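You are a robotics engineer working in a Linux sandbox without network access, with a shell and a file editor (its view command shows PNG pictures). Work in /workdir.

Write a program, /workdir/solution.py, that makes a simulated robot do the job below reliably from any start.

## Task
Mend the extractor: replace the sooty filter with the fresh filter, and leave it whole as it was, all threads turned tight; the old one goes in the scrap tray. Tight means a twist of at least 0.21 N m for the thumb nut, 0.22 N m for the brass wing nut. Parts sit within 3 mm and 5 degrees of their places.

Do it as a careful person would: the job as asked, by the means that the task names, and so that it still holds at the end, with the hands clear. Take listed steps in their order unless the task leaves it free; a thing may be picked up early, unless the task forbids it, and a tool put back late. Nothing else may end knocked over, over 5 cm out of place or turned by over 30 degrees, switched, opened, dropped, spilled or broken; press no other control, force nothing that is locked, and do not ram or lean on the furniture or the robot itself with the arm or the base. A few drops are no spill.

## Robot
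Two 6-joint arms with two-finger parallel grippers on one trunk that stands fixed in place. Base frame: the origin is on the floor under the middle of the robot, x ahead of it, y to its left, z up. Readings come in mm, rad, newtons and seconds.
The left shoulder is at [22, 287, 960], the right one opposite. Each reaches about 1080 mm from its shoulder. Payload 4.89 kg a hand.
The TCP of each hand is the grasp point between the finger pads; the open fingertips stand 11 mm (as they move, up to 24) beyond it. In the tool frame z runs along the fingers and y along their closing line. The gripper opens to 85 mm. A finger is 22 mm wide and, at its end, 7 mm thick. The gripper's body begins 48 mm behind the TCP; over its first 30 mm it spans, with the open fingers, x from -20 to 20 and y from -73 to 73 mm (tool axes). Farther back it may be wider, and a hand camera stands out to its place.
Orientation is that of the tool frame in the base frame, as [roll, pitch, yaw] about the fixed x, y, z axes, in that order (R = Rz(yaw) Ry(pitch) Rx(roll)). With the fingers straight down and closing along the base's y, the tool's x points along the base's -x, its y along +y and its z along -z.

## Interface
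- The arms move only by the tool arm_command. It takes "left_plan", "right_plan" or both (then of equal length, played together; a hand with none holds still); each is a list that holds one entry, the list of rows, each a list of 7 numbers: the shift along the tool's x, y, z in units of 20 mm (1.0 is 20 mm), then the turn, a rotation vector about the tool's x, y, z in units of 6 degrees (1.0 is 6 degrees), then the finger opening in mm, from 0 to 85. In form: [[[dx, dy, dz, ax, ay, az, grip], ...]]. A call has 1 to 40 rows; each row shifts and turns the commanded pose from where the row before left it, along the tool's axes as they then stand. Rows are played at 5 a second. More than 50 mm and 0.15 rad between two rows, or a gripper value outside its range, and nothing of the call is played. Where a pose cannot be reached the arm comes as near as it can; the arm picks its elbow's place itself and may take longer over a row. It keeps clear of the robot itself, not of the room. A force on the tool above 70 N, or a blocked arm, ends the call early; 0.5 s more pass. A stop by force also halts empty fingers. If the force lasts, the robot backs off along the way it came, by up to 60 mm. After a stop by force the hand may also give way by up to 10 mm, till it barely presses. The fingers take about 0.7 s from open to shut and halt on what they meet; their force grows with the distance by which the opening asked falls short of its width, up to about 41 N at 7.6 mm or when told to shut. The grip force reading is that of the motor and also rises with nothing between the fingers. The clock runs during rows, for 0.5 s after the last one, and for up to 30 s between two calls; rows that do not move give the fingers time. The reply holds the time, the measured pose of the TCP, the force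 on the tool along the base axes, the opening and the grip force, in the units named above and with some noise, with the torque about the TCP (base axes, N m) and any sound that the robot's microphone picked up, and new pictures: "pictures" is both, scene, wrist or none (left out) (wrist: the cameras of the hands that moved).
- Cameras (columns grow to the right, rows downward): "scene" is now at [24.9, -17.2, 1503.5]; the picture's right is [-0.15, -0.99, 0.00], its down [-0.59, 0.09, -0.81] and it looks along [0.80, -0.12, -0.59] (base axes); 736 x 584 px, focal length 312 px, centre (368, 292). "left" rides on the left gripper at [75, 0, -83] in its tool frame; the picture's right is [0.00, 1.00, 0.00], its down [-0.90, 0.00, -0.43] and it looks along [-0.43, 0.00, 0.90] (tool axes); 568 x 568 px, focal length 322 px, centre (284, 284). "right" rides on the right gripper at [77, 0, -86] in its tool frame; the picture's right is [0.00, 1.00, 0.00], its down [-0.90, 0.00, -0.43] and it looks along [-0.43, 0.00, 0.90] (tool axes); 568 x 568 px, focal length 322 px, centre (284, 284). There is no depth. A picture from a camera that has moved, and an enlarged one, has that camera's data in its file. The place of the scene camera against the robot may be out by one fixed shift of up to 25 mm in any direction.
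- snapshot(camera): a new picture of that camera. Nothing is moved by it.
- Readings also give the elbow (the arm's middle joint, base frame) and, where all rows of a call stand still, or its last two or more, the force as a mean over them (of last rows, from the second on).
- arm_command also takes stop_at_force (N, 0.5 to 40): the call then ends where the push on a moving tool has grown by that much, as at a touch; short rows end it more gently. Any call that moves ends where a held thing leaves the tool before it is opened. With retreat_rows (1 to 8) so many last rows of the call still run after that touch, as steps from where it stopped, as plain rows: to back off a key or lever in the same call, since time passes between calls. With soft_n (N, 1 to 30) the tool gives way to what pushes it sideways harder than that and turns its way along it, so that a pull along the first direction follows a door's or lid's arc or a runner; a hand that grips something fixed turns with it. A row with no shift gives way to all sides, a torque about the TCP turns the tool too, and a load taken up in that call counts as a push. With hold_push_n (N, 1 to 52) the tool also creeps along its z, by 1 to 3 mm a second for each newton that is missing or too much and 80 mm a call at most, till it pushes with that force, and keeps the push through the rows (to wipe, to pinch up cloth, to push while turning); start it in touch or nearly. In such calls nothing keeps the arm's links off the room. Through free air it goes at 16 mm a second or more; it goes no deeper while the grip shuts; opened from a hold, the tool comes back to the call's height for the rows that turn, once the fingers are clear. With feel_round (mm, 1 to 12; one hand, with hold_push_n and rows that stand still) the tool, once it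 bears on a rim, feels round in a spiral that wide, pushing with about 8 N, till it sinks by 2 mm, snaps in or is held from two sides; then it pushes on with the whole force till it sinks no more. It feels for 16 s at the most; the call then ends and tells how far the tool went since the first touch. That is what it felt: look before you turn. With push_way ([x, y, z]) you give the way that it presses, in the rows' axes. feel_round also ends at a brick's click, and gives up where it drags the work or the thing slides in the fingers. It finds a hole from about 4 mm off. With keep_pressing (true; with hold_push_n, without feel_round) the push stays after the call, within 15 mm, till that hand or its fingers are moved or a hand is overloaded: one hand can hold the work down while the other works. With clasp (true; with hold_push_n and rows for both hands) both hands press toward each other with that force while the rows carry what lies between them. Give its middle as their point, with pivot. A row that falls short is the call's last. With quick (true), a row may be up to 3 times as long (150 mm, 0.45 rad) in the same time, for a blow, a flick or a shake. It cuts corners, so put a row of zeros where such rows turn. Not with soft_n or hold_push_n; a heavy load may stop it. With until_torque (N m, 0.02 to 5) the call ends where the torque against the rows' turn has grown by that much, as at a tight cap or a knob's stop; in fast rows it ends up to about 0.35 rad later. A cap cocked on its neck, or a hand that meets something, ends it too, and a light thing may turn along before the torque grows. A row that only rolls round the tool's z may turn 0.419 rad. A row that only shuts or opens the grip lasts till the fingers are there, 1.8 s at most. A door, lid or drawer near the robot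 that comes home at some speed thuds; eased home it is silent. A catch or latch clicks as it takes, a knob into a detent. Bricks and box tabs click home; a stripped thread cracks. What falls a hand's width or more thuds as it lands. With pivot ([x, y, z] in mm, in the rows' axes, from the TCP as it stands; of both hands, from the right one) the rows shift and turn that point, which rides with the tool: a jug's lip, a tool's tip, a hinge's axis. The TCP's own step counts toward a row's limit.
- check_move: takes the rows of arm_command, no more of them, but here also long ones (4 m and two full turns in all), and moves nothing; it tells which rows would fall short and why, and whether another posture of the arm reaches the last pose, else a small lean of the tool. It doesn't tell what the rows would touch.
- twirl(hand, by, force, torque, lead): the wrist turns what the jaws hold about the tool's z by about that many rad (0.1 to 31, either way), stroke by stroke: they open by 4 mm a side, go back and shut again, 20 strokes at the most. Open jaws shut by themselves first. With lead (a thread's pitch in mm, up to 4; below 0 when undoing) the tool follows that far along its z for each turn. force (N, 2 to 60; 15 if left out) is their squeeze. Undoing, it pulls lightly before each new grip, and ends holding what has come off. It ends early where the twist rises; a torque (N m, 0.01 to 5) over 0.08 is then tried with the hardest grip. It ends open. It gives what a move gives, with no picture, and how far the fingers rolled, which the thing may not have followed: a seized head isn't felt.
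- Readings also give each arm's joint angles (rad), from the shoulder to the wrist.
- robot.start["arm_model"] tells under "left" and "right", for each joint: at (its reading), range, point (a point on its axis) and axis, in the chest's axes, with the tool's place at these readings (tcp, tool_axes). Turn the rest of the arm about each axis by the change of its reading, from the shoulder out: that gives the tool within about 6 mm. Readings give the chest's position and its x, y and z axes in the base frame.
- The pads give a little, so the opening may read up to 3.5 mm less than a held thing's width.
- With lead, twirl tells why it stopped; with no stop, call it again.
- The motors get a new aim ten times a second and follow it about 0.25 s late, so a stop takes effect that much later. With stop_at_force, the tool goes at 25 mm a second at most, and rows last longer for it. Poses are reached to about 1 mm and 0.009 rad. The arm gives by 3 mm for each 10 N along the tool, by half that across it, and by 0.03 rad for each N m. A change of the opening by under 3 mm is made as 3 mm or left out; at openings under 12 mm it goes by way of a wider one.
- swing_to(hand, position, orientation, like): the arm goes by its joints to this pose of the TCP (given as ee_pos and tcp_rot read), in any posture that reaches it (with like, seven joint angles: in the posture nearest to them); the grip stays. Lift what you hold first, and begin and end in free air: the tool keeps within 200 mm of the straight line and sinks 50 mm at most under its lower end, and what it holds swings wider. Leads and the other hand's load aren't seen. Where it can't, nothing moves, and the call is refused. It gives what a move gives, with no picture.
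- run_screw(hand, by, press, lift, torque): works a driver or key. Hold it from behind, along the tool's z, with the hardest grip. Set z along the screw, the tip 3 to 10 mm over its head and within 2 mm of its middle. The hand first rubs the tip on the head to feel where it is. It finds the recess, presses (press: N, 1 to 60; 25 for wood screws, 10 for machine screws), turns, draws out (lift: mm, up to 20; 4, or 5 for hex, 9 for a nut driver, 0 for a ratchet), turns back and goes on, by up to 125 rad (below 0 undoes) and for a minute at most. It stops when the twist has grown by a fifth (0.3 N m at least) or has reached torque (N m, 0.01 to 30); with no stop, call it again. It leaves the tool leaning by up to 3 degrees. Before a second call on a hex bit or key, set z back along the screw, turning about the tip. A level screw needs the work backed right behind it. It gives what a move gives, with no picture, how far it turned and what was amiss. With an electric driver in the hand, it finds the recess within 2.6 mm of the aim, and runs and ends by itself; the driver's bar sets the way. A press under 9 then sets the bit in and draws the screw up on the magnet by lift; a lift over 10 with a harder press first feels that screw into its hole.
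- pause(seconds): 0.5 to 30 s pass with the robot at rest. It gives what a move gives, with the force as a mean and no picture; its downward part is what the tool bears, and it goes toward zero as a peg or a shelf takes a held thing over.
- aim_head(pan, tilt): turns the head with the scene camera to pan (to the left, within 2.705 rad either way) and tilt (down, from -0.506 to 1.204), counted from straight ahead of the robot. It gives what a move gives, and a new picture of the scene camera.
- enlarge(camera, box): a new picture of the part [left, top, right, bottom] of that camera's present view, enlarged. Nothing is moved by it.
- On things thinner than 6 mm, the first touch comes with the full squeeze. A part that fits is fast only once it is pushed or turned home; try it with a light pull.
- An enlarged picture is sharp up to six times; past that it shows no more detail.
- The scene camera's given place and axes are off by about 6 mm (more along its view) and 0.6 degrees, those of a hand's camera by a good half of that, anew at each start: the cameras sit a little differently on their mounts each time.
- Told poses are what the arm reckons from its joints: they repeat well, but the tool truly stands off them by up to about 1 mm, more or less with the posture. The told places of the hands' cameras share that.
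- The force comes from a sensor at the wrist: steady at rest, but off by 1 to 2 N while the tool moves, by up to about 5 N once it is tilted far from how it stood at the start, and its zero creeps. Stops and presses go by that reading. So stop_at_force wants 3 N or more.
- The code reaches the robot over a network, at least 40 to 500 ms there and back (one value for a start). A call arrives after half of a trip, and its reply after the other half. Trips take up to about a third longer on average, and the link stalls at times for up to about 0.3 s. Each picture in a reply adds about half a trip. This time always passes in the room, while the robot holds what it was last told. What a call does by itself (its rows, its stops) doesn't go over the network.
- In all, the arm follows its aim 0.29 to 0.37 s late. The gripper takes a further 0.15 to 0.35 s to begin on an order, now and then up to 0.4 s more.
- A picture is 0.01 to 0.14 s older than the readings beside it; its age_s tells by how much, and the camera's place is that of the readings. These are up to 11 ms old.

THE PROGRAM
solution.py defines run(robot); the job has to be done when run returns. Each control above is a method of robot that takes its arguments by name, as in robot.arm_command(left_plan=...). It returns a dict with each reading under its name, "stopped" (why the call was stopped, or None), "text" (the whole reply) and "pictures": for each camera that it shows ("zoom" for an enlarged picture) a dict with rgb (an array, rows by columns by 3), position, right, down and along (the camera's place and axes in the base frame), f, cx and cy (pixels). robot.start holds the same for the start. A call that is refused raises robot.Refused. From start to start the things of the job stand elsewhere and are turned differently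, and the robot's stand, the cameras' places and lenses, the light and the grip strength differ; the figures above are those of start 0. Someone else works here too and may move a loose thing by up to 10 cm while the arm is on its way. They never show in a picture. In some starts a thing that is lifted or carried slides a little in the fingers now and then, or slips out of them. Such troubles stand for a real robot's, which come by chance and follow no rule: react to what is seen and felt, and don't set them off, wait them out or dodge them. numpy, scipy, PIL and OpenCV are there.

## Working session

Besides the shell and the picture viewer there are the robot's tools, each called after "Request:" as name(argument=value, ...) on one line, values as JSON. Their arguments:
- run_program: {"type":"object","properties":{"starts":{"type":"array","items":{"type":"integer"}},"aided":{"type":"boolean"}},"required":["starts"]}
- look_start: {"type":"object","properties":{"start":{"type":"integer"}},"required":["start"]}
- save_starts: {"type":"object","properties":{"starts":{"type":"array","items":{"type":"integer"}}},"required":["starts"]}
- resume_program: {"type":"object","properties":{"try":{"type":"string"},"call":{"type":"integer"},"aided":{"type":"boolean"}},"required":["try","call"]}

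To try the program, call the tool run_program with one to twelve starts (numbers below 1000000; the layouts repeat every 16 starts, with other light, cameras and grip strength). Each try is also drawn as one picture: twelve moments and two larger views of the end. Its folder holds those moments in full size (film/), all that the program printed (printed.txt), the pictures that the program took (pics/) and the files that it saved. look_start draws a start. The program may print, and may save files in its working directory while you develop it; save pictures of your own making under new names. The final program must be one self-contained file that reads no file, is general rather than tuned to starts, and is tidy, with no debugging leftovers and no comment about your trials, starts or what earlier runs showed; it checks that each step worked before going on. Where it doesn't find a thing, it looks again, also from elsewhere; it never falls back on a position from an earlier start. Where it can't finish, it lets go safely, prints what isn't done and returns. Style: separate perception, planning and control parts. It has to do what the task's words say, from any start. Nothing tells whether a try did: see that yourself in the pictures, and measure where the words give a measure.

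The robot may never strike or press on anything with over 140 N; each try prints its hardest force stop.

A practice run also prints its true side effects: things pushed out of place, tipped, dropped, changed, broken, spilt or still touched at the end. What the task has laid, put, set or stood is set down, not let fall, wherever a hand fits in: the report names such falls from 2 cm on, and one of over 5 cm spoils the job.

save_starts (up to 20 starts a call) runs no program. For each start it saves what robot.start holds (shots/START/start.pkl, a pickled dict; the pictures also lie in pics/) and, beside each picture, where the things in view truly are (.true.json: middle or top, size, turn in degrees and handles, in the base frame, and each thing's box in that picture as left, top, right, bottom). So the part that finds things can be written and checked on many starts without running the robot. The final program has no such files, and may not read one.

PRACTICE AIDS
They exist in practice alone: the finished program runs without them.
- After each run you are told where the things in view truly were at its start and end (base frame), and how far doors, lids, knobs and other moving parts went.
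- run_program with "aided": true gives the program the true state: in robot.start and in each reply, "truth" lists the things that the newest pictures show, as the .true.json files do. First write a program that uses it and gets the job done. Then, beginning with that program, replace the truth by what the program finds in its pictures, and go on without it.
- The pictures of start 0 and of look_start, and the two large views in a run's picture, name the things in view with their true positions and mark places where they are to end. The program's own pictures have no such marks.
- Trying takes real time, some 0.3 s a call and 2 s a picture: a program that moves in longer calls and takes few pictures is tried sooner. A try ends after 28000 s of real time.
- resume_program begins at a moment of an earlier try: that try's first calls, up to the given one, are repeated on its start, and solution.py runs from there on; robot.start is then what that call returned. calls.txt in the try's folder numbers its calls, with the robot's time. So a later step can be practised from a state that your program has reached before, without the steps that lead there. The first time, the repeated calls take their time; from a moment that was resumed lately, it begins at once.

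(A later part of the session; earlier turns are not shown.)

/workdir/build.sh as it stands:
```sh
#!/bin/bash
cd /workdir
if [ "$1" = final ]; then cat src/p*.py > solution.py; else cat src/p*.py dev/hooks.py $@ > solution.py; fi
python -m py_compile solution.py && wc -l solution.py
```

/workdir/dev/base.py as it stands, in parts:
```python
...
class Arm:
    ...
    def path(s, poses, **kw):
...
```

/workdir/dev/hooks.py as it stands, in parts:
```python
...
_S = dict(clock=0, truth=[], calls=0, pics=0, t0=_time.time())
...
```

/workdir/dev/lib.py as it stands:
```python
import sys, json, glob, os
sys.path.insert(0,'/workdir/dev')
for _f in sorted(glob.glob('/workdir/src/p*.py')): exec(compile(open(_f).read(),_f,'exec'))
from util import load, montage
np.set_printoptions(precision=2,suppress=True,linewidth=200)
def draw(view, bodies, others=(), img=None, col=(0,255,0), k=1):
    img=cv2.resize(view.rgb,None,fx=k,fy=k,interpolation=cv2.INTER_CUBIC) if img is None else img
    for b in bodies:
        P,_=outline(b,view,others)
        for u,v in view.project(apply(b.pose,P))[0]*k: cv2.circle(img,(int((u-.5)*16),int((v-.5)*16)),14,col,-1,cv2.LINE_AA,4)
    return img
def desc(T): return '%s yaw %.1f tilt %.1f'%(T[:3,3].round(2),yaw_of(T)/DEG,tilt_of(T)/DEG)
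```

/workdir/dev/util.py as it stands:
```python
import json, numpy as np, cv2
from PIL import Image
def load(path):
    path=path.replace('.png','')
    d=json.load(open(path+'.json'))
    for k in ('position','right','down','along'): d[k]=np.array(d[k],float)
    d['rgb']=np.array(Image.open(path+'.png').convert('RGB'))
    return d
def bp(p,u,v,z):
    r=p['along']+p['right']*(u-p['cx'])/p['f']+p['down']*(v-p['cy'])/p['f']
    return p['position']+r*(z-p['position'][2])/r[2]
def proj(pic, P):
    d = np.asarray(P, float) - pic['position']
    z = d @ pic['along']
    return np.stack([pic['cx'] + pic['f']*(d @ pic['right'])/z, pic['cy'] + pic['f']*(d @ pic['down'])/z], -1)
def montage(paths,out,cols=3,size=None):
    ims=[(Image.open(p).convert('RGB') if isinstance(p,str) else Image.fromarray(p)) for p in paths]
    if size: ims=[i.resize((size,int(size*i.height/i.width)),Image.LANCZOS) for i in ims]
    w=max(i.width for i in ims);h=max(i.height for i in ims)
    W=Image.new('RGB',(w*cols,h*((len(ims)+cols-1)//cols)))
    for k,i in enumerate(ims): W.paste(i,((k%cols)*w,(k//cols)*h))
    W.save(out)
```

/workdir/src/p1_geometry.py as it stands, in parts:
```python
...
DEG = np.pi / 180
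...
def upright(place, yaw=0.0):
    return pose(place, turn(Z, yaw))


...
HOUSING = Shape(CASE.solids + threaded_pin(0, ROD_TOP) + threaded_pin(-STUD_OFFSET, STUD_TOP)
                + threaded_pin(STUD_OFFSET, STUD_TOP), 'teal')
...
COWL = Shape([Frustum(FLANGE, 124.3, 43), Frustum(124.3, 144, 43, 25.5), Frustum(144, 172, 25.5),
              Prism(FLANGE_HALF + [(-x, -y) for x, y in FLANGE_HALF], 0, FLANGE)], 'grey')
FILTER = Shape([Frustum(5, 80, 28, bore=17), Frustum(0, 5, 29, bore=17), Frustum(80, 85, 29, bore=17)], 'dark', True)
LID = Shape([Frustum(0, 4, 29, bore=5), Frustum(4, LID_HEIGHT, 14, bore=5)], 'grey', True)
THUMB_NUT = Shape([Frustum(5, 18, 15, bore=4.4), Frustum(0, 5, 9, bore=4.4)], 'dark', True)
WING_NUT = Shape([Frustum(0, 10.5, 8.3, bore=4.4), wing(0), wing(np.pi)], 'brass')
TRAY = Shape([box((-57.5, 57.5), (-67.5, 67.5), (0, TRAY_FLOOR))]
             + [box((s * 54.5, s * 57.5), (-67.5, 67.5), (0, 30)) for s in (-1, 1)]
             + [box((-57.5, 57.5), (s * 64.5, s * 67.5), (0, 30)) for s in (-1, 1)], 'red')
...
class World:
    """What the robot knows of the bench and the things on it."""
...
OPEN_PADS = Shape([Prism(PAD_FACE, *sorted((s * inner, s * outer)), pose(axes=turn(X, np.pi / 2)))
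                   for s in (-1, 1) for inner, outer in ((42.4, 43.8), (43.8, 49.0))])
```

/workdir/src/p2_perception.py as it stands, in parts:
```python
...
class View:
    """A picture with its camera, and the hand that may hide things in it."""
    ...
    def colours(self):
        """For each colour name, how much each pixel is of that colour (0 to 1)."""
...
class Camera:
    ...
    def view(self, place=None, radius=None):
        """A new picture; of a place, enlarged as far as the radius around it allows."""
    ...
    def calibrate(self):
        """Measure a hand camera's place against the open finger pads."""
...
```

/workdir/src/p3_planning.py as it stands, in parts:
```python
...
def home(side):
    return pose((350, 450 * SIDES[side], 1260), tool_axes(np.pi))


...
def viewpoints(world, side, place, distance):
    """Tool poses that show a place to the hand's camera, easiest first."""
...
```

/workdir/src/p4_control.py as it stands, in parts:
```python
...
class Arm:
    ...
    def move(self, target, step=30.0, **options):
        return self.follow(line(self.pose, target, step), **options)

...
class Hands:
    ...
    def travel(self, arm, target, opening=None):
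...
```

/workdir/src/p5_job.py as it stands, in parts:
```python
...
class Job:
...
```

```bash
cd /workdir; head -30 runs/025_start3/printed.txt | cut -c1-170; head -4 runs/025_start0/printed.txt | cut -c1-170; ls runs/025_start3/pics | grep png | head -24 | tr '\n' ' '; python - <<'EOF'
import sys,glob; sys.path.insert(0,'dev')
from util import *
f=sorted(glob.glob('runs/025_start3/pics/*.png'))
f=[x for x in f if not x.split('/')[-1].startswith('000')]
g=sorted(glob.glob('runs/025_start0/pics/*.png'))
g=[x for x in g if not x.split('/')[-1].startswith('000')]
montage([g[0],g[1],g[10],g[12],f[0],f[1]],'pics/m.png',cols=3,size=600)
EOF
```

```text
   5.5 #4    hunt<find_extractor intake cowl p2 sup 0.56 [759.7  31.3 909.1] y-43 t0 ERR [-9.3 -1.7  9.1] yaw 2 truetilt 0
   5.5 #5    hunt<find_extractor intake cowl p3 sup 0.58 [766.7  32.1 905.5] y-46 t0 ERR [-2.3 -0.9  5.5] yaw -1 truetilt 0
  17.0 #6 travel left [ 675.3   84.9 1255.1] h150 l15 off 1.2
  17.0 #7    calibrate<measure_extractor pads p4 sup 0.84 [1.6 1.4 3.2] y0 t0 
  17.0 #9    hunt<measure_extractor intake cowl p6 sup 0.78 [767.6  32.6 901.2] y-45 t0 ERR [-1.4 -0.4  1.2] yaw 0 truetilt 0
  24.8 #10 travel left [ 350.  450. 1260.] h180 l-0 off 1.4
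  29.6 #11 travel right [ 676.2  -20.2 1250.8] h210 l15 off 0.5
  29.6 #12    calibrate<measure_extractor pads p7 sup 0.82 [-1.3  3.3  3.1] y0 t0 
  29.6 #14    hunt<measure_extractor intake cowl p9 sup 0.57 [767.4  34.1 902.3] y-45 t0 ERR [-1.6  1.1  2.3] yaw 0 truetilt 0
  37.8 #15 travel right [ 350. -450. 1260.] h180 l-0 off 2.5
  37.8 #18    hunt<survey scrap tray p12 sup 0.43 [612.  187.  902.4] y-45 t0 no truth
  37.8 #19    hunt<survey scrap tray p13 sup 0.27 [628.8 205.1 902.3] y-44 t0 no truth
  37.8 #20    hunt<survey scrap tray p14 sup 0.18 [710.2 139.8 902.4] y-74 t0 no truth
  37.8 #22    hunt<find scrap tray p16 sup 0.28 [615.6 174.2 902.1] y-134 t0 no truth
  37.8 #23    hunt<find scrap tray p17 sup 0.41 [590.4 146.  902.3] y-126 t0 no truth
  37.8 #25    hunt<find scrap tray p19 sup 0.42 [611.9 187.  902.5] y-45 t0 no truth
  37.8 #26    hunt<find scrap tray p20 sup 0.26 [628.4 205.2 902.4] y-44 t0 no truth
  37.8 #27    hunt<find scrap tray p21 sup 0.18 [709.9 139.  902.3] y4 t0 no truth
  56.0 #28 travel left [ 680.9   84.  1134.3] h150 l15 off 1.2
  56.0 #30    hunt<find scrap tray p23 sup 0.43 [647.8 152.8 901.5] y-45 t0 ERR [ 30.8 -32.2   1.5] yaw -0 truetilt 0
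  59.8 #31 travel left [ 713.1  197.5 1101.1] h210 l30 off 0.2
  59.8 #33    hunt<find scrap tray p25 sup 0.83 [615.6 185.1 900.8] y-45 t0 ERR [-1.4  0.1  0.8] yaw -0 truetilt 0
  59.8 #35    hunt<survey filter p27 sup 0.22 [528.2 321.8 902.3] y-45 t0 ERR [-284.8  479.8    2.8] yaw 0 truetilt 0
  59.8 #36    hunt<survey filter p28 sup 0.21 [1001.5 -166.9  902.3] y-45 t0 ERR [188.5  -8.9   2.8] yaw 0 truetilt 0
  59.8 #37    hunt<survey filter p29 sup 0.23 [490.9 300.1 902.3] y-45 t0 ERR [-322.1  458.1    2.8] yaw 0 truetilt 0
  59.8 #39    hunt<find filter p31 sup 0.15 [1163.   200.2  902.3] y-45 t0 ERR [350.  358.2   2.8] yaw 0 truetilt 0
  59.8 #40    hunt<find filter p32 sup 0.20 [1052.6  124.   901.8] y-45 t0 ERR [239.6 282.    2.3] yaw 0 truetilt 0
  59.8 #41    hunt<find filter p33 sup 0.20 [1086.5  105.2  901.5] y-45 t0 ERR [273.5 263.2   2. ] yaw 0 truetilt 0
  67.6 #42 travel left [ 350.  450. 1260.] h180 l-0 off 0.8
  67.6 #44    hunt<find filter p35 sup 0.21 [528.6 322.  902.3] y-45 t0 ERR [-284.4  480.     2.8] yaw 0 truetilt 0
   5.9 #4    hunt<find_extractor intake cowl p2 sup 0.56 [717.5 -33.9 915.5] y-45 t0 ERR [19.5  4.1 15.5] yaw -0 truetilt 0
   5.9 #5    hunt<find_extractor intake cowl p3 sup 0.26 [615.6 -32.7 944.7] y-80 t0 ERR [-82.4   5.3  44.7] yaw -35 truetilt 0
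   5.9 #6    hunt<find_extractor intake cowl p4 sup 0.29 [688.4 -32.  941. ] y-43 t0 ERR [-9.6  6.  41. ] yaw 2 truetilt 0
  18.4 #7 travel left [ 626.    18.9 1265.1] h150 l15 off 1.7
000_left.png 000_right.png 000_scene.png 004_scene.png 005_zoom.png 006_zoom.png 009_zoom.png 010_left.png 011_zoom.png 015_zoom.png 016_right.png 018_zoom.png 021_zoom.png 022_scene.png 023_zoom.png 024_zoom.png 025_zoom.png 026_left.png 027_zoom.png 028_zoom.png 030_scene.png 031_zoom.png 032_zoom.png 033_zoom.png 
```

View /workdir/pics/m.png

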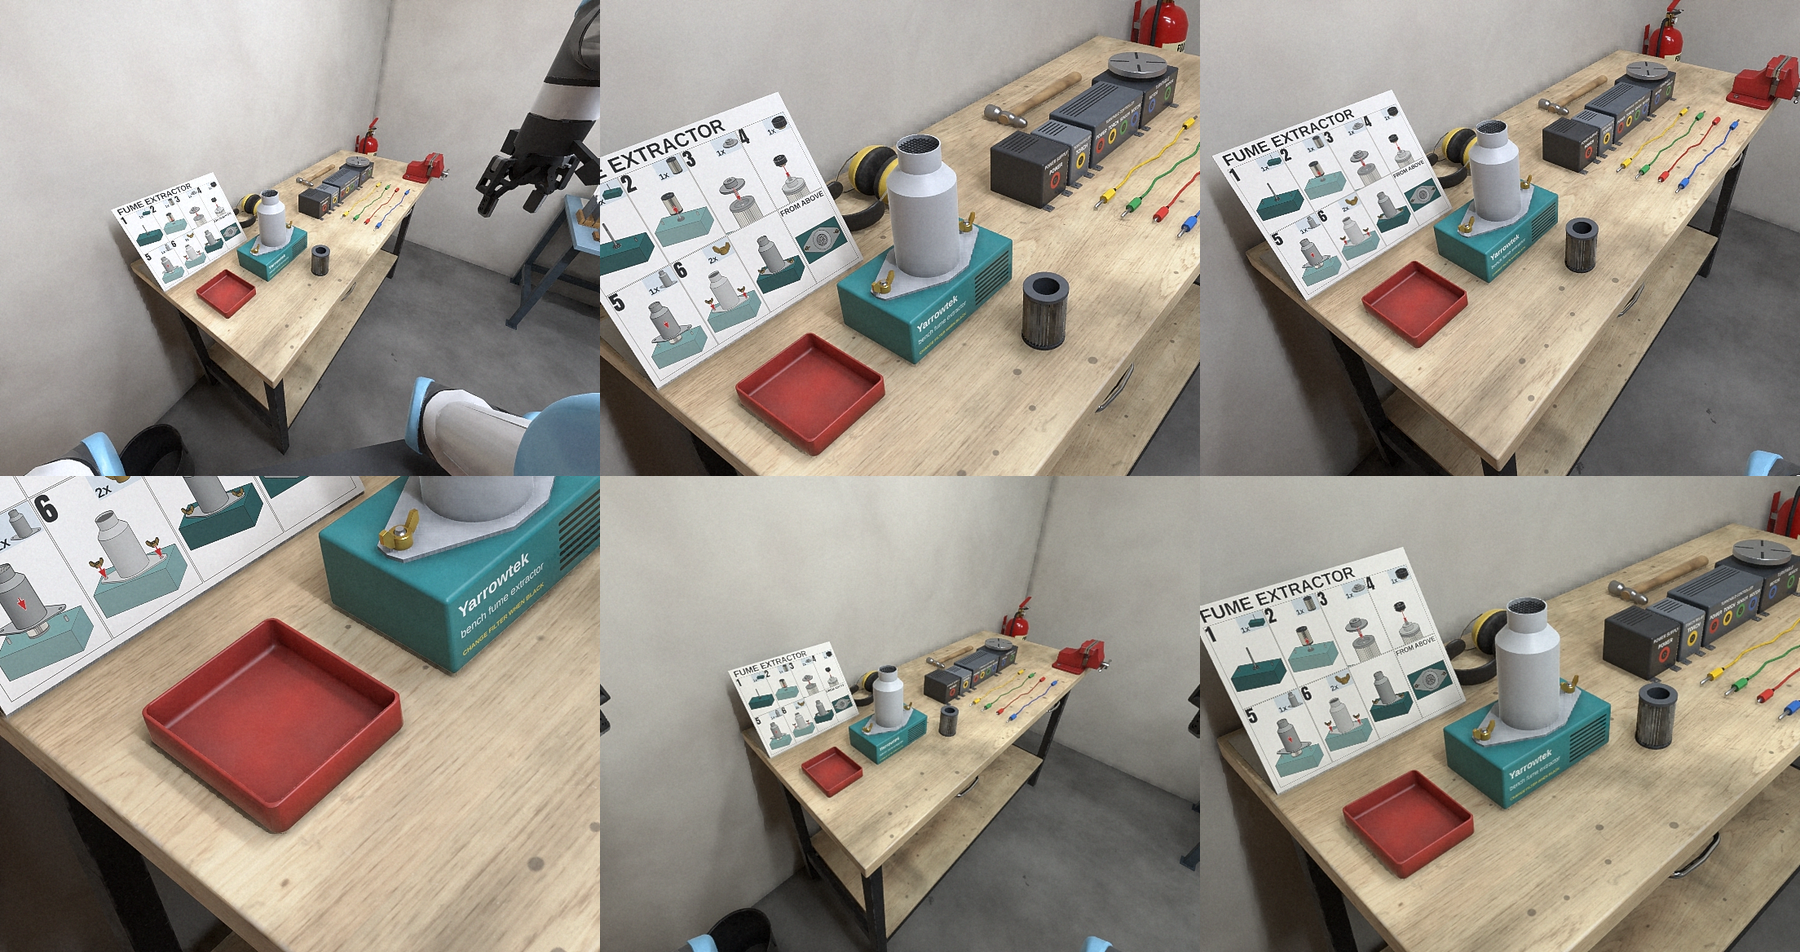

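```bash
cd /workdir; cat >> dev/lib.py <<'EOF'
import pickle
SH={'extractor housing':HOUSING,'intake cowl':COWL,'filter':FILTER,'filter lid':LID,'thumb nut':THUMB_NUT,'brass wing nut':WING_NUT,'scrap tray':TRAY,'pads':OPEN_PADS}
def fits(run):
    F=pickle.load(open(f'/workdir/runs/{run}/fits.pkl','rb'))
    pics=sorted(glob.glob(f'/workdir/runs/{run}/pics/*.json'))
    return F
def picture_of(run,f):
    """the saved picture whose told camera matches"""
    best=None
    for j in sorted(glob.glob(f'/workdir/runs/{run}/pics/*.json')):
        if 'true' in j: continue
        n=int(os.path.basename(j).split('_')[0])
        if n<=f['call']+f.get('skip',0): best=j
    return best[:-5]
EOF
ls runs/025_start3/ runs/025_start3/pics | head -30 | tr '\n' ' '; head -12 runs/025_start3/calls.txt; python - <<'EOF'
import sys,glob; sys.path.insert(0,'dev')
from lib import *
v=View(load('runs/025_start3/pics/021_zoom')); w=View(load('runs/025_start3/pics/022_scene'))
g=lambda a:cv2.cvtColor((a*255).astype(np.uint8),cv2.COLOR_GRAY2RGB)
W=pickle.load(open('runs/025_start3/world.pkl','rb'))
montage([v.rgb,g(v.colours['dark']),g(v.colours['wood']),g(w.colours['dark']),g(w.colours['wood']),cv2.resize(g(np.minimum(W['rooms']/80,1))[::-1],(584,584))],'pics/m.png',cols=3,size=600)
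EOF
```

```text
runs/025_start3/: calls.txt film film.png fits.pkl pics printed.txt solution.py world.pkl  runs/025_start3/pics: 000_left.json 000_left.png 000_right.json 000_right.png 000_scene.json 000_scene.png 004_scene.json 004_scene.png 005_zoom.json 005_zoom.png 006_zoom.json 006_zoom.png 009_zoom.json 009_zoom.png 010_left.json 010_left.png 011_zoom.json 011_zoom.png 015_zoom.json 1 2.6 s arm_command
2 5.5 s arm_command
3 5.6 s snapshot
4 5.8 s enlarge
5 9.5 s enlarge
6 17.0 s arm_command
7 17.1 s enlarge
8 17.8 s snapshot
9 17.9 s enlarge
10 24.8 s arm_command
11 29.6 s arm_command
12 29.6 s enlarge
```

View /workdir/pics/m.png

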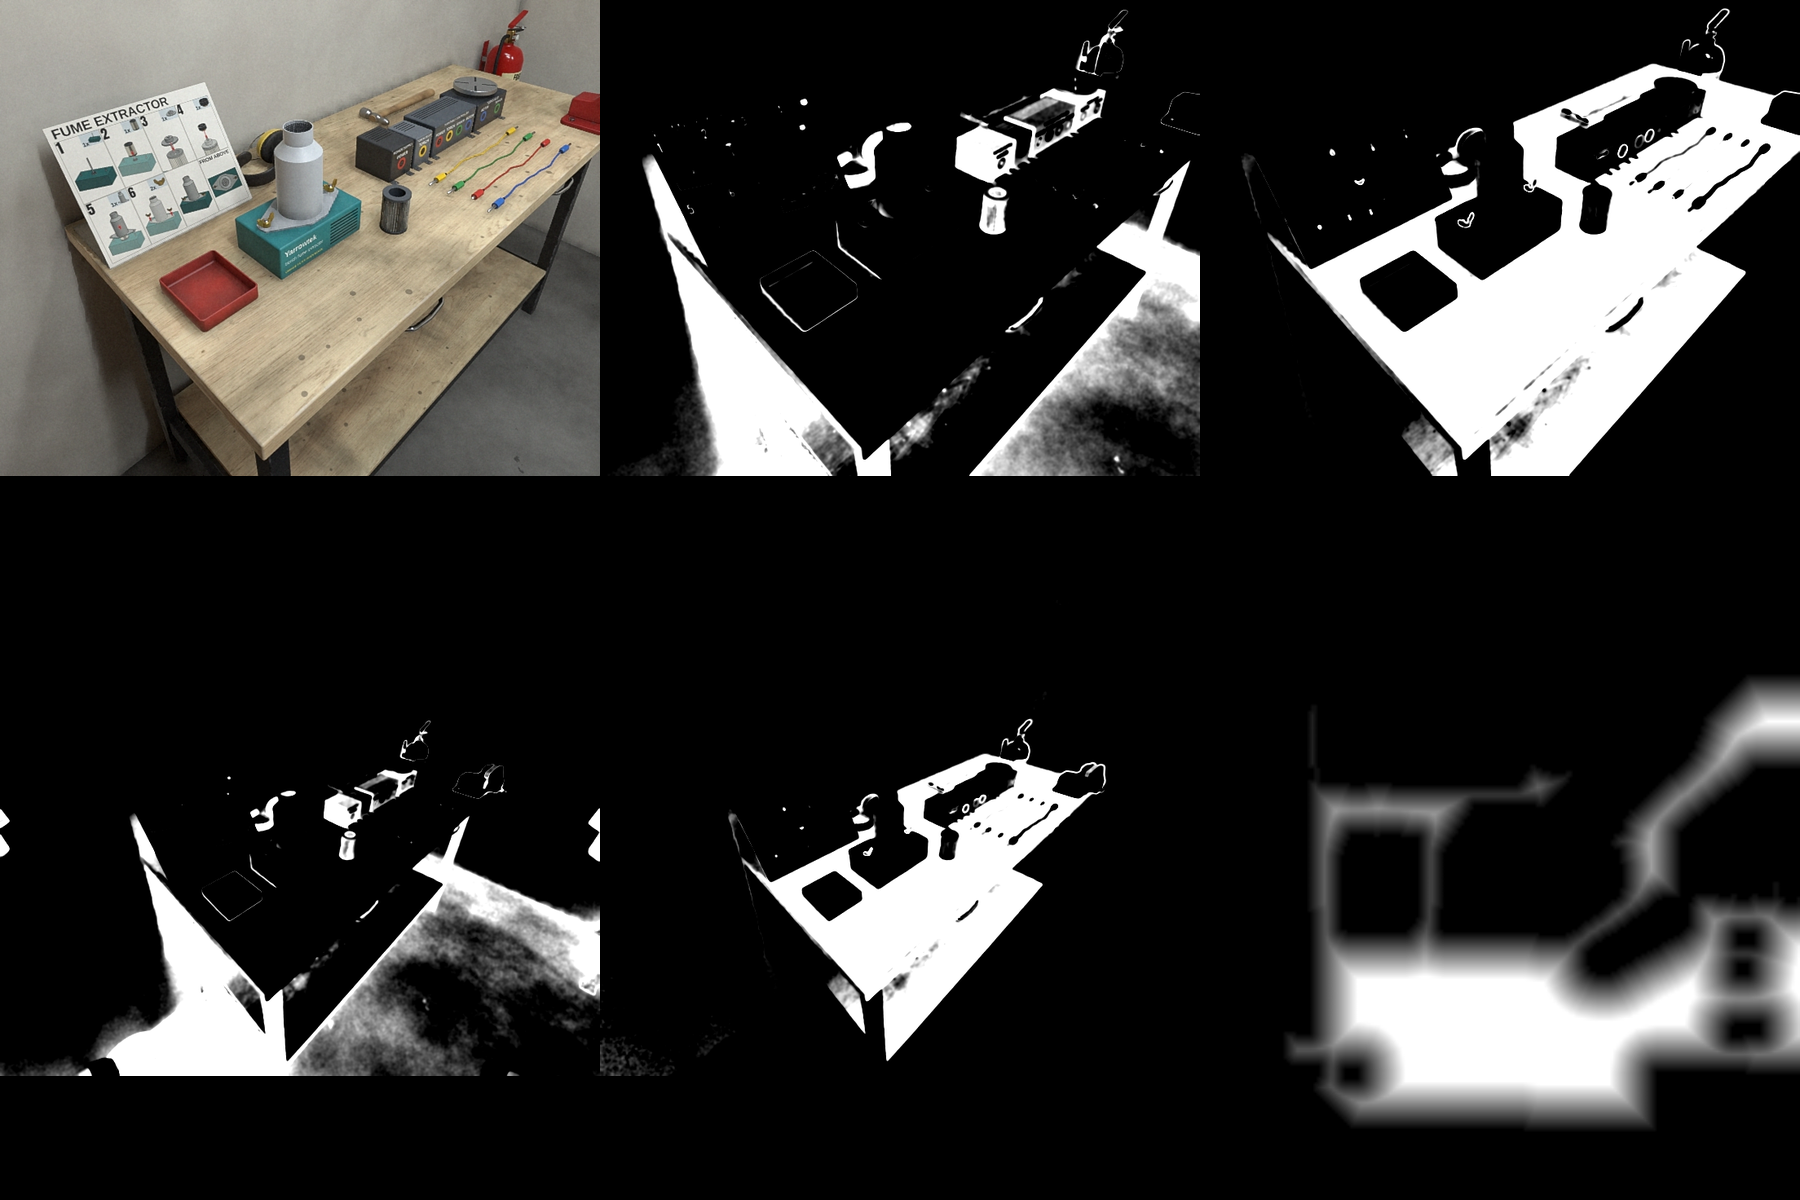

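```bash
cd /workdir; cat > dev/only_survey.py <<'EOF'
def _do(self):
    hands=self.hands
    for arm in hands.arms.values(): arm.move(home(arm.side))
    v=hands.scene.view(); T=_S['truth']; c=np.array([o for o in T if o['name']=='intake cowl'][0]['centre'])*[1,1,0]+[0,0,900]
    _pickle.dump(T,open('truth.pkl','wb'))
    hands.scene.view(c+[0,0,110],290); hands.scene.view(c,480)
    hands.scene.view(c+np.array([-152,152,15]),160)
    for o in T:
        if o['name']=='fresh filter': hands.scene.view(np.array(o['centre']),92)
    w=self.world=hands.world=World(upright(c,-45*DEG))
    for arm in hands.arms.values():
        hands.travel(arm,viewpoints(w,arm.side,c+[0,0,124],350)[0],85); arm.camera.calibrate(); arm.camera.view()
        _pickle.dump((arm.camera.shift,arm.pose),open(arm.side+'.pkl','wb'))
Job.do=_do
EOF
./build.sh dev/only_survey.py
```

```text
1575 solution.py
```

Request:
run_program(starts=[100,101,102,103,105,106,108,109,110,111], aided=true)

```text
start 100: the program ran to its end; ended at 23 s after 14 calls; force stops 0; side effects: none; picture: runs/026_start100/film.png
truly, at the start (base frame, mm): fresh filter middle [680.0, -147.0, 942.0], turned 133.0 degrees; intake cowl middle [769.0, 33.0, 1062.0], turned -45.0 degrees; brass wing nut middle [710.0, 92.0, 990.0], turned -45.0 degrees; brass wing nut middle [827.0, -26.0, 990.0], turned -45.0 degrees; fume scrap top [617.0, 185.0, 904.0], turned -45.0 degrees; scrap tray middle [617.0, 185.0, 915.0], turned -45.0 degrees
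truly, at the end (base frame, mm): fresh filter middle [680.0, -147.0, 942.0], turned 133.0 degrees; intake cowl middle [769.0, 33.0, 1062.0], turned -45.0 degrees; brass wing nut middle [710.0, 92.0, 990.0], turned -45.0 degrees; brass wing nut middle [827.0, -26.0, 990.0], turned -45.0 degrees; fume scrap top [617.0, 185.0, 904.0], turned -45.0 degrees; extractor housing middle [769.0, 33.0, 995.0], turned -45.0 degrees; scrap tray middle [617.0, 185.0, 915.0], turned -45.0 degrees
  11.6 #8 travel left [ 677.5   85.8 1249.2] h150 l15 off 0.8
  11.6 #9    calibrate<_do pads p6 sup 0.85 [-5.2 -0.6  5.2] y0 t0 
  17.1 #11 travel left [ 350.  450. 1260.] h180 l-0 off 1.1
  22.1 #12 travel right [ 677.5  -19.8 1249.2] h210 l15 off 3.0
  22.1 #13    calibrate<_do pads p8 sup 0.82 [0.8 1.9 5. ] y0 t0 
  22.1 #14 END real 10 pics 9

start 101: the program ran to its end; ended at 26 s after 14 calls; force stops 0; side effects: none; picture: runs/026_start101/film.png
truly, at the start (base frame, mm): fresh filter middle [539.0, -130.0, 942.0], turned -59.0 degrees; intake cowl middle [698.0, -38.0, 1062.0], turned -45.0 degrees; brass wing nut middle [639.0, 21.0, 990.0], turned -45.0 degrees; brass wing nut middle [757.0, -96.0, 990.0], turned -45.0 degrees; fume scrap top [571.0, 92.0, 904.0], turned 137.0 degrees; scrap tray middle [571.0, 92.0, 915.0], turned 137.0 degrees
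truly, at the end (base frame, mm): fresh filter middle [539.0, -130.0, 942.0], turned -59.0 degrees; intake cowl middle [698.0, -38.0, 1062.0], turned -45.0 degrees; brass wing nut middle [639.0, 21.0, 990.0], turned -45.0 degrees; brass wing nut middle [757.0, -96.0, 990.0], turned -45.0 degrees; fume scrap top [571.0, 92.0, 904.0], turned 137.0 degrees; extractor housing middle [698.0, -38.0, 995.0], turned -45.0 degrees; scrap tray middle [571.0, 92.0, 915.0], turned 137.0 degrees
  13.8 #8 travel left [ 606.5   14.8 1249.2] h150 l15 off 0.6
  13.8 #9    calibrate<_do pads p6 sup 0.87 [ 1.1  0.1 -4.4] y0 t0 
  20.1 #11 travel left [ 350.  450. 1260.] h180 l-0 off 1.0
  24.4 #12 travel right [ 606.5  -90.8 1249.2] h210 l15 off 1.1
  24.4 #13    calibrate<_do pads p8 sup 0.86 [ 0.5 -1.8  0.8] y0 t0 
  24.4 #14 END real 11 pics 9

start 102: the program ran to its end; ended at 27 s after 14 calls; force stops 0; side effects: none; picture: runs/026_start102/film.png
truly, at the start (base frame, mm): fresh filter middle [641.0, -198.0, 942.0], turned -143.0 degrees; intake cowl middle [698.0, -38.0, 1062.0], turned -45.0 degrees; brass wing nut middle [639.0, 21.0, 990.0], turned -45.0 degrees; brass wing nut middle [757.0, -96.0, 990.0], turned -45.0 degrees; fume scrap top [546.0, 114.0, 904.0], turned -45.0 degrees; scrap tray middle [546.0, 114.0, 915.0], turned -45.0 degrees; leaflet middle [763.0, 243.0, 1020.0], turned -43.0 degrees
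truly, at the end (base frame, mm): fresh filter middle [641.0, -198.0, 942.0], turned -143.0 degrees; intake cowl middle [698.0, -38.0, 1062.0], turned -45.0 degrees; brass wing nut middle [639.0, 21.0, 990.0], turned -45.0 degrees; brass wing nut middle [757.0, -96.0, 990.0], turned -45.0 degrees; fume scrap top [546.0, 114.0, 904.0], turned -45.0 degrees; extractor housing middle [698.0, -38.0, 995.0], turned -45.0 degrees; scrap tray middle [546.0, 114.0, 915.0], turned -45.0 degrees
  13.9 #8 travel left [ 606.5   14.8 1249.2] h150 l15 off 1.6
  13.9 #9    calibrate<_do pads p6 sup 0.82 [ 3.1 -1.5  4.5] y0 t0 
  20.5 #11 travel left [ 350.  450. 1260.] h180 l-0 off 1.7
  25.0 #12 travel right [ 606.5  -90.8 1249.2] h210 l15 off 1.2
  25.0 #13    calibrate<_do pads p8 sup 0.88 [ 6.5  1.9 -0.4] y0 t0 
  25.0 #14 END real 14 pics 9

start 103: the program ran to its end; ended at 26 s after 14 calls; force stops 0; side effects: none; picture: runs/026_start103/film.png
truly, at the start (base frame, mm): fresh filter middle [742.0, -46.0, 942.0], turned -119.0 degrees; intake cowl middle [769.0, 104.0, 1062.0], turned -45.0 degrees; brass wing nut middle [710.0, 163.0, 990.0], turned -45.0 degrees; brass wing nut middle [827.0, 45.0, 990.0], turned -45.0 degrees; fume scrap top [617.0, 256.0, 904.0], turned -45.0 degrees; scrap tray middle [617.0, 256.0, 915.0], turned -45.0 degrees
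truly, at the end (base frame, mm): fresh filter middle [742.0, -46.0, 942.0], turned -119.0 degrees; intake cowl middle [769.0, 104.0, 1062.0], turned -45.0 degrees; brass wing nut middle [710.0, 163.0, 990.0], turned -45.0 degrees; brass wing nut middle [827.0, 45.0, 990.0], turned -45.0 degrees; fume scrap top [617.0, 256.0, 904.0], turned -45.0 degrees; extractor housing middle [769.0, 104.0, 995.0], turned -45.0 degrees; scrap tray middle [617.0, 256.0, 915.0], turned -45.0 degrees
  13.2 #8 travel left [ 663.4  104.  1249.2] h180 l15 off 0.6
  13.2 #9    calibrate<_do pads p6 sup 0.80 [-1.5 -1.6  8.1] y0 t0 
  19.4 #11 travel left [ 350.  450. 1260.] h180 l-0 off 1.3
  24.6 #12 travel right [ 630.2   23.9 1214.2] h210 l30 off 0.9
  24.6 #13    calibrate<_do pads p8 sup 0.90 [ 4.5 -0.3  1.4] y0 t0 
  24.6 #14 END real 14 pics 9

start 105: the program ran to its end; ended at 21 s after 14 calls; force stops 0; side effects: none; picture: runs/026_start105/film.png
truly, at the start (base frame, mm): fresh filter middle [763.0, -89.0, 942.0], turned 179.0 degrees; intake cowl middle [627.0, 33.0, 1062.0], turned -45.0 degrees; brass wing nut middle [569.0, 92.0, 990.0], turned -45.0 degrees; brass wing nut middle [686.0, -26.0, 990.0], turned -45.0 degrees; fume scrap top [475.0, 185.0, 904.0], turned -45.0 degrees; scrap tray middle [475.0, 185.0, 915.0], turned -45.0 degrees
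truly, at the end (base frame, mm): fresh filter middle [763.0, -89.0, 942.0], turned 179.0 degrees; intake cowl middle [627.0, 33.0, 1062.0], turned -45.0 degrees; thumb nut middle [627.0, 33.0, 1086.0], turned -45.0 degrees; brass wing nut middle [569.0, 92.0, 990.0], turned -45.0 degrees; brass wing nut middle [686.0, -26.0, 990.0], turned -45.0 degrees; fume scrap top [475.0, 185.0, 904.0], turned -45.0 degrees; extractor housing middle [627.0, 33.0, 995.0], turned -45.0 degrees; scrap tray middle [475.0, 185.0, 915.0], turned -45.0 degrees
  11.0 #8 travel left [ 589.1   54.9 1268.9] h150 l-0 off 1.5
  11.0 #9    calibrate<_do pads p6 sup 0.87 [ 1.2 -0.8 -2.9] y0 t0 
  16.1 #11 travel left [ 350.  450. 1260.] h180 l-0 off 2.0
  20.4 #12 travel right [ 535.5  -19.8 1249.2] h210 l15 off 1.1
  20.4 #13    calibrate<_do pads p8 sup 0.83 [-5.6  0.7  5.5] y0 t0 
  20.4 #14 END real 11 pics 9

start 106: the program ran to its end; ended at 22 s after 14 calls; force stops 0; side effects: none; picture: runs/026_start106/film.png
truly, at the start (base frame, mm): fresh filter middle [574.0, -89.0, 942.0], turned 145.0 degrees; intake cowl middle [663.0, -2.0, 1062.0], turned -45.0 degrees; brass wing nut middle [604.0, 56.0, 990.0], turned -45.0 degrees; brass wing nut middle [721.0, -61.0, 990.0], turned -45.0 degrees; fume scrap top [511.0, 150.0, 904.0], turned -45.0 degrees; scrap tray middle [511.0, 150.0, 915.0], turned -45.0 degrees; extractor housing middle [663.0, -2.0, 995.0], turned -45.0 degrees; leaflet middle [737.0, 283.0, 1020.0], turned -45.0 degrees
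truly, at the end (base frame, mm): fresh filter middle [574.0, -89.0, 942.0], turned 145.0 degrees; intake cowl middle [663.0, -2.0, 1062.0], turned -45.0 degrees; brass wing nut middle [604.0, 56.0, 990.0], turned -45.0 degrees; brass wing nut middle [721.0, -61.0, 990.0], turned -45.0 degrees; fume scrap top [511.0, 150.0, 904.0], turned -45.0 degrees; extractor housing middle [663.0, -2.0, 995.0], turned -45.0 degrees; scrap tray middle [511.0, 150.0, 915.0], turned -45.0 degrees
  11.1 #8 travel left [ 571.5   50.8 1249.2] h150 l15 off 1.3
  11.1 #9    calibrate<_do pads p6 sup 0.86 [ 3.7  1.7 -3.3] y0 t0 
  16.5 #11 travel left [ 350.  450. 1260.] h180 l-0 off 0.6
  20.9 #12 travel right [ 571.5  -54.8 1249.2] h210 l15 off 1.8
  20.9 #13    calibrate<_do pads p8 sup 0.86 [-0.7 -0.9  3.6] y0 t0 
  20.9 #14 END real 12 pics 9

start 108: the program ran to its end; ended at 22 s after 14 calls; force stops 0; side effects: none; picture: runs/026_start108/film.png
truly, at the start (base frame, mm): fresh filter middle [833.0, -182.0, 942.0], turned 55.0 degrees; intake cowl middle [698.0, -38.0, 1062.0], turned -45.0 degrees; brass wing nut middle [639.0, 21.0, 990.0], turned -45.0 degrees; brass wing nut middle [757.0, -96.0, 990.0], turned -45.0 degrees; fume scrap top [546.0, 114.0, 904.0], turned -45.0 degrees; scrap tray middle [546.0, 114.0, 915.0], turned -45.0 degrees; leaflet middle [779.0, 251.0, 1020.0], turned -44.0 degrees; extractor housing middle [698.0, -38.0, 995.0], turned -45.0 degrees
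truly, at the end (base frame, mm): fresh filter middle [833.0, -182.0, 942.0], turned 55.0 degrees; intake cowl middle [698.0, -38.0, 1062.0], turned -45.0 degrees; brass wing nut middle [639.0, 21.0, 990.0], turned -45.0 degrees; brass wing nut middle [757.0, -96.0, 990.0], turned -45.0 degrees; fume scrap top [546.0, 114.0, 904.0], turned -45.0 degrees; extractor housing middle [698.0, -38.0, 995.0], turned -45.0 degrees; scrap tray middle [546.0, 114.0, 915.0], turned -45.0 degrees
  11.7 #8 travel left [ 606.5   14.8 1249.2] h150 l15 off 3.1
  11.7 #9    calibrate<_do pads p6 sup 0.73 [ 0.8 -1.6  7.5] y0 t0 
  17.3 #11 travel left [ 350.  450. 1260.] h180 l-0 off 1.6
  21.4 #12 travel right [ 606.5  -90.8 1249.2] h210 l15 off 0.7
  21.4 #13    calibrate<_do pads p8 sup 0.90 [-1.7 -0.4 -0.5] y0 t0 
  21.4 #14 END real 12 pics 9

start 109: the program ran to its end; ended at 22 s after 14 calls; force stops 0; side effects: none; picture: runs/026_start109/film.png
truly, at the start (base frame, mm): fresh filter middle [698.0, -219.0, 942.0], turned -15.0 degrees; intake cowl middle [627.0, -38.0, 1062.0], turned -45.0 degrees; brass wing nut middle [569.0, 21.0, 990.0], turned -45.0 degrees; brass wing nut middle [686.0, -96.0, 990.0], turned -45.0 degrees; fume scrap top [475.0, 114.0, 904.0], turned -45.0 degrees; extractor housing middle [627.0, -38.0, 995.0], turned -45.0 degrees; scrap tray middle [475.0, 114.0, 915.0], turned -45.0 degrees
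truly, at the end (base frame, mm): fresh filter middle [698.0, -219.0, 942.0], turned -15.0 degrees; filter lid middle [627.0, -38.0, 1069.0], turned -45.0 degrees; intake cowl middle [627.0, -38.0, 1062.0], turned -45.0 degrees; thumb nut middle [627.0, -38.0, 1086.0], turned -45.0 degrees; brass wing nut middle [569.0, 21.0, 990.0], turned -45.0 degrees; brass wing nut middle [686.0, -96.0, 990.0], turned -45.0 degrees; fume scrap top [475.0, 114.0, 904.0], turned -45.0 degrees; extractor housing middle [627.0, -38.0, 995.0], turned -45.0 degrees; scrap tray middle [475.0, 114.0, 915.0], turned -45.0 degrees; leaflet middle [715.0, 255.0, 1020.0], turned -45.0 degrees
  11.3 #8 travel left [ 535.5   14.8 1249.2] h150 l15 off 1.0
  11.3 #9    calibrate<_do pads p6 sup 0.86 [ 1.7 -1.2  1.4] y0 t0 
  16.8 #11 travel left [ 350.  450. 1260.] h180 l-0 off 1.0
  21.2 #12 travel right [ 589.1  -59.9 1268.9] h210 l-0 off 1.9
  21.2 #13    calibrate<_do pads p8 sup 0.79 [1.3 2.7 2.4] y0 t0 
  21.2 #14 END real 12 pics 9

start 110: the program ran to its end; ended at 22 s after 14 calls; force stops 0; side effects: none; picture: runs/026_start110/film.png
truly, at the start (base frame, mm): fresh filter middle [925.0, -30.0, 942.0], turned 23.0 degrees; intake cowl middle [733.0, 68.0, 1062.0], turned -45.0 degrees; brass wing nut middle [675.0, 127.0, 990.0], turned -45.0 degrees; brass wing nut middle [792.0, 10.0, 990.0], turned -45.0 degrees; fume scrap top [581.0, 220.0, 904.0], turned -45.0 degrees; scrap tray middle [581.0, 220.0, 915.0], turned -45.0 degrees; leaflet middle [821.0, 361.0, 1020.0], turned -45.0 degrees; extractor housing middle [733.0, 68.0, 995.0], turned -45.0 degrees
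truly, at the end (base frame, mm): fresh filter middle [925.0, -30.0, 942.0], turned 23.0 degrees; intake cowl middle [733.0, 68.0, 1062.0], turned -45.0 degrees; brass wing nut middle [675.0, 127.0, 990.0], turned -45.0 degrees; brass wing nut middle [792.0, 10.0, 990.0], turned -45.0 degrees; fume scrap top [581.0, 220.0, 904.0], turned -45.0 degrees; extractor housing middle [733.0, 68.0, 995.0], turned -45.0 degrees; scrap tray middle [581.0, 220.0, 915.0], turned -45.0 degrees
  11.2 #8 travel left [ 641.5  120.8 1249.2] h150 l15 off 0.8
  11.2 #9    calibrate<_do pads p6 sup 0.81 [-0.1 -2.6  6.3] y0 t0 
  16.4 #11 travel left [ 350.  450. 1260.] h180 l-0 off 0.7
  21.4 #12 travel right [ 641.5   15.2 1249.2] h210 l15 off 0.8
  21.4 #13    calibrate<_do pads p8 sup 0.89 [-1.6 -0.2  0.2] y0 t0 
  21.4 #14 END real 12 pics 9

start 111: the program ran to its end; ended at 22 s after 14 calls; force stops 0; side effects: none; picture: runs/026_start111/film.png
truly, at the start (base frame, mm): fresh filter middle [597.0, -96.0, 942.0], turned -165.0 degrees; intake cowl middle [698.0, 33.0, 1062.0], turned -45.0 degrees; brass wing nut middle [639.0, 92.0, 990.0], turned -45.0 degrees; brass wing nut middle [757.0, -25.0, 990.0], turned -45.0 degrees; fume scrap top [546.0, 185.0, 904.0], turned -45.0 degrees; scrap tray middle [546.0, 185.0, 915.0], turned -45.0 degrees; leaflet middle [785.0, 326.0, 1020.0], turned -45.0 degrees; extractor housing middle [698.0, 33.0, 995.0], turned -45.0 degrees
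truly, at the end (base frame, mm): fresh filter middle [597.0, -96.0, 942.0], turned -165.0 degrees; intake cowl middle [698.0, 33.0, 1062.0], turned -45.0 degrees; brass wing nut middle [639.0, 92.0, 990.0], turned -45.0 degrees; brass wing nut middle [757.0, -25.0, 990.0], turned -45.0 degrees; fume scrap top [546.0, 185.0, 904.0], turned -45.0 degrees; extractor housing middle [698.0, 33.0, 995.0], turned -45.0 degrees; scrap tray middle [546.0, 185.0, 915.0], turned -45.0 degrees
  11.3 #8 travel left [ 606.5   85.8 1249.2] h150 l15 off 0.9
  11.3 #9    calibrate<_do pads p6 sup 0.81 [-1.8 -1.2 12.5] y0 t0 
  16.3 #11 travel left [ 350.  450. 1260.] h180 l-0 off 1.7
  20.9 #12 travel right [ 606.5  -19.8 1249.2] h210 l15 off 0.5
  20.9 #13    calibrate<_do pads p8 sup 0.87 [ 2.3  1.3 -4. ] y0 t0 
  20.9 #14 END real 11 pics 9
```

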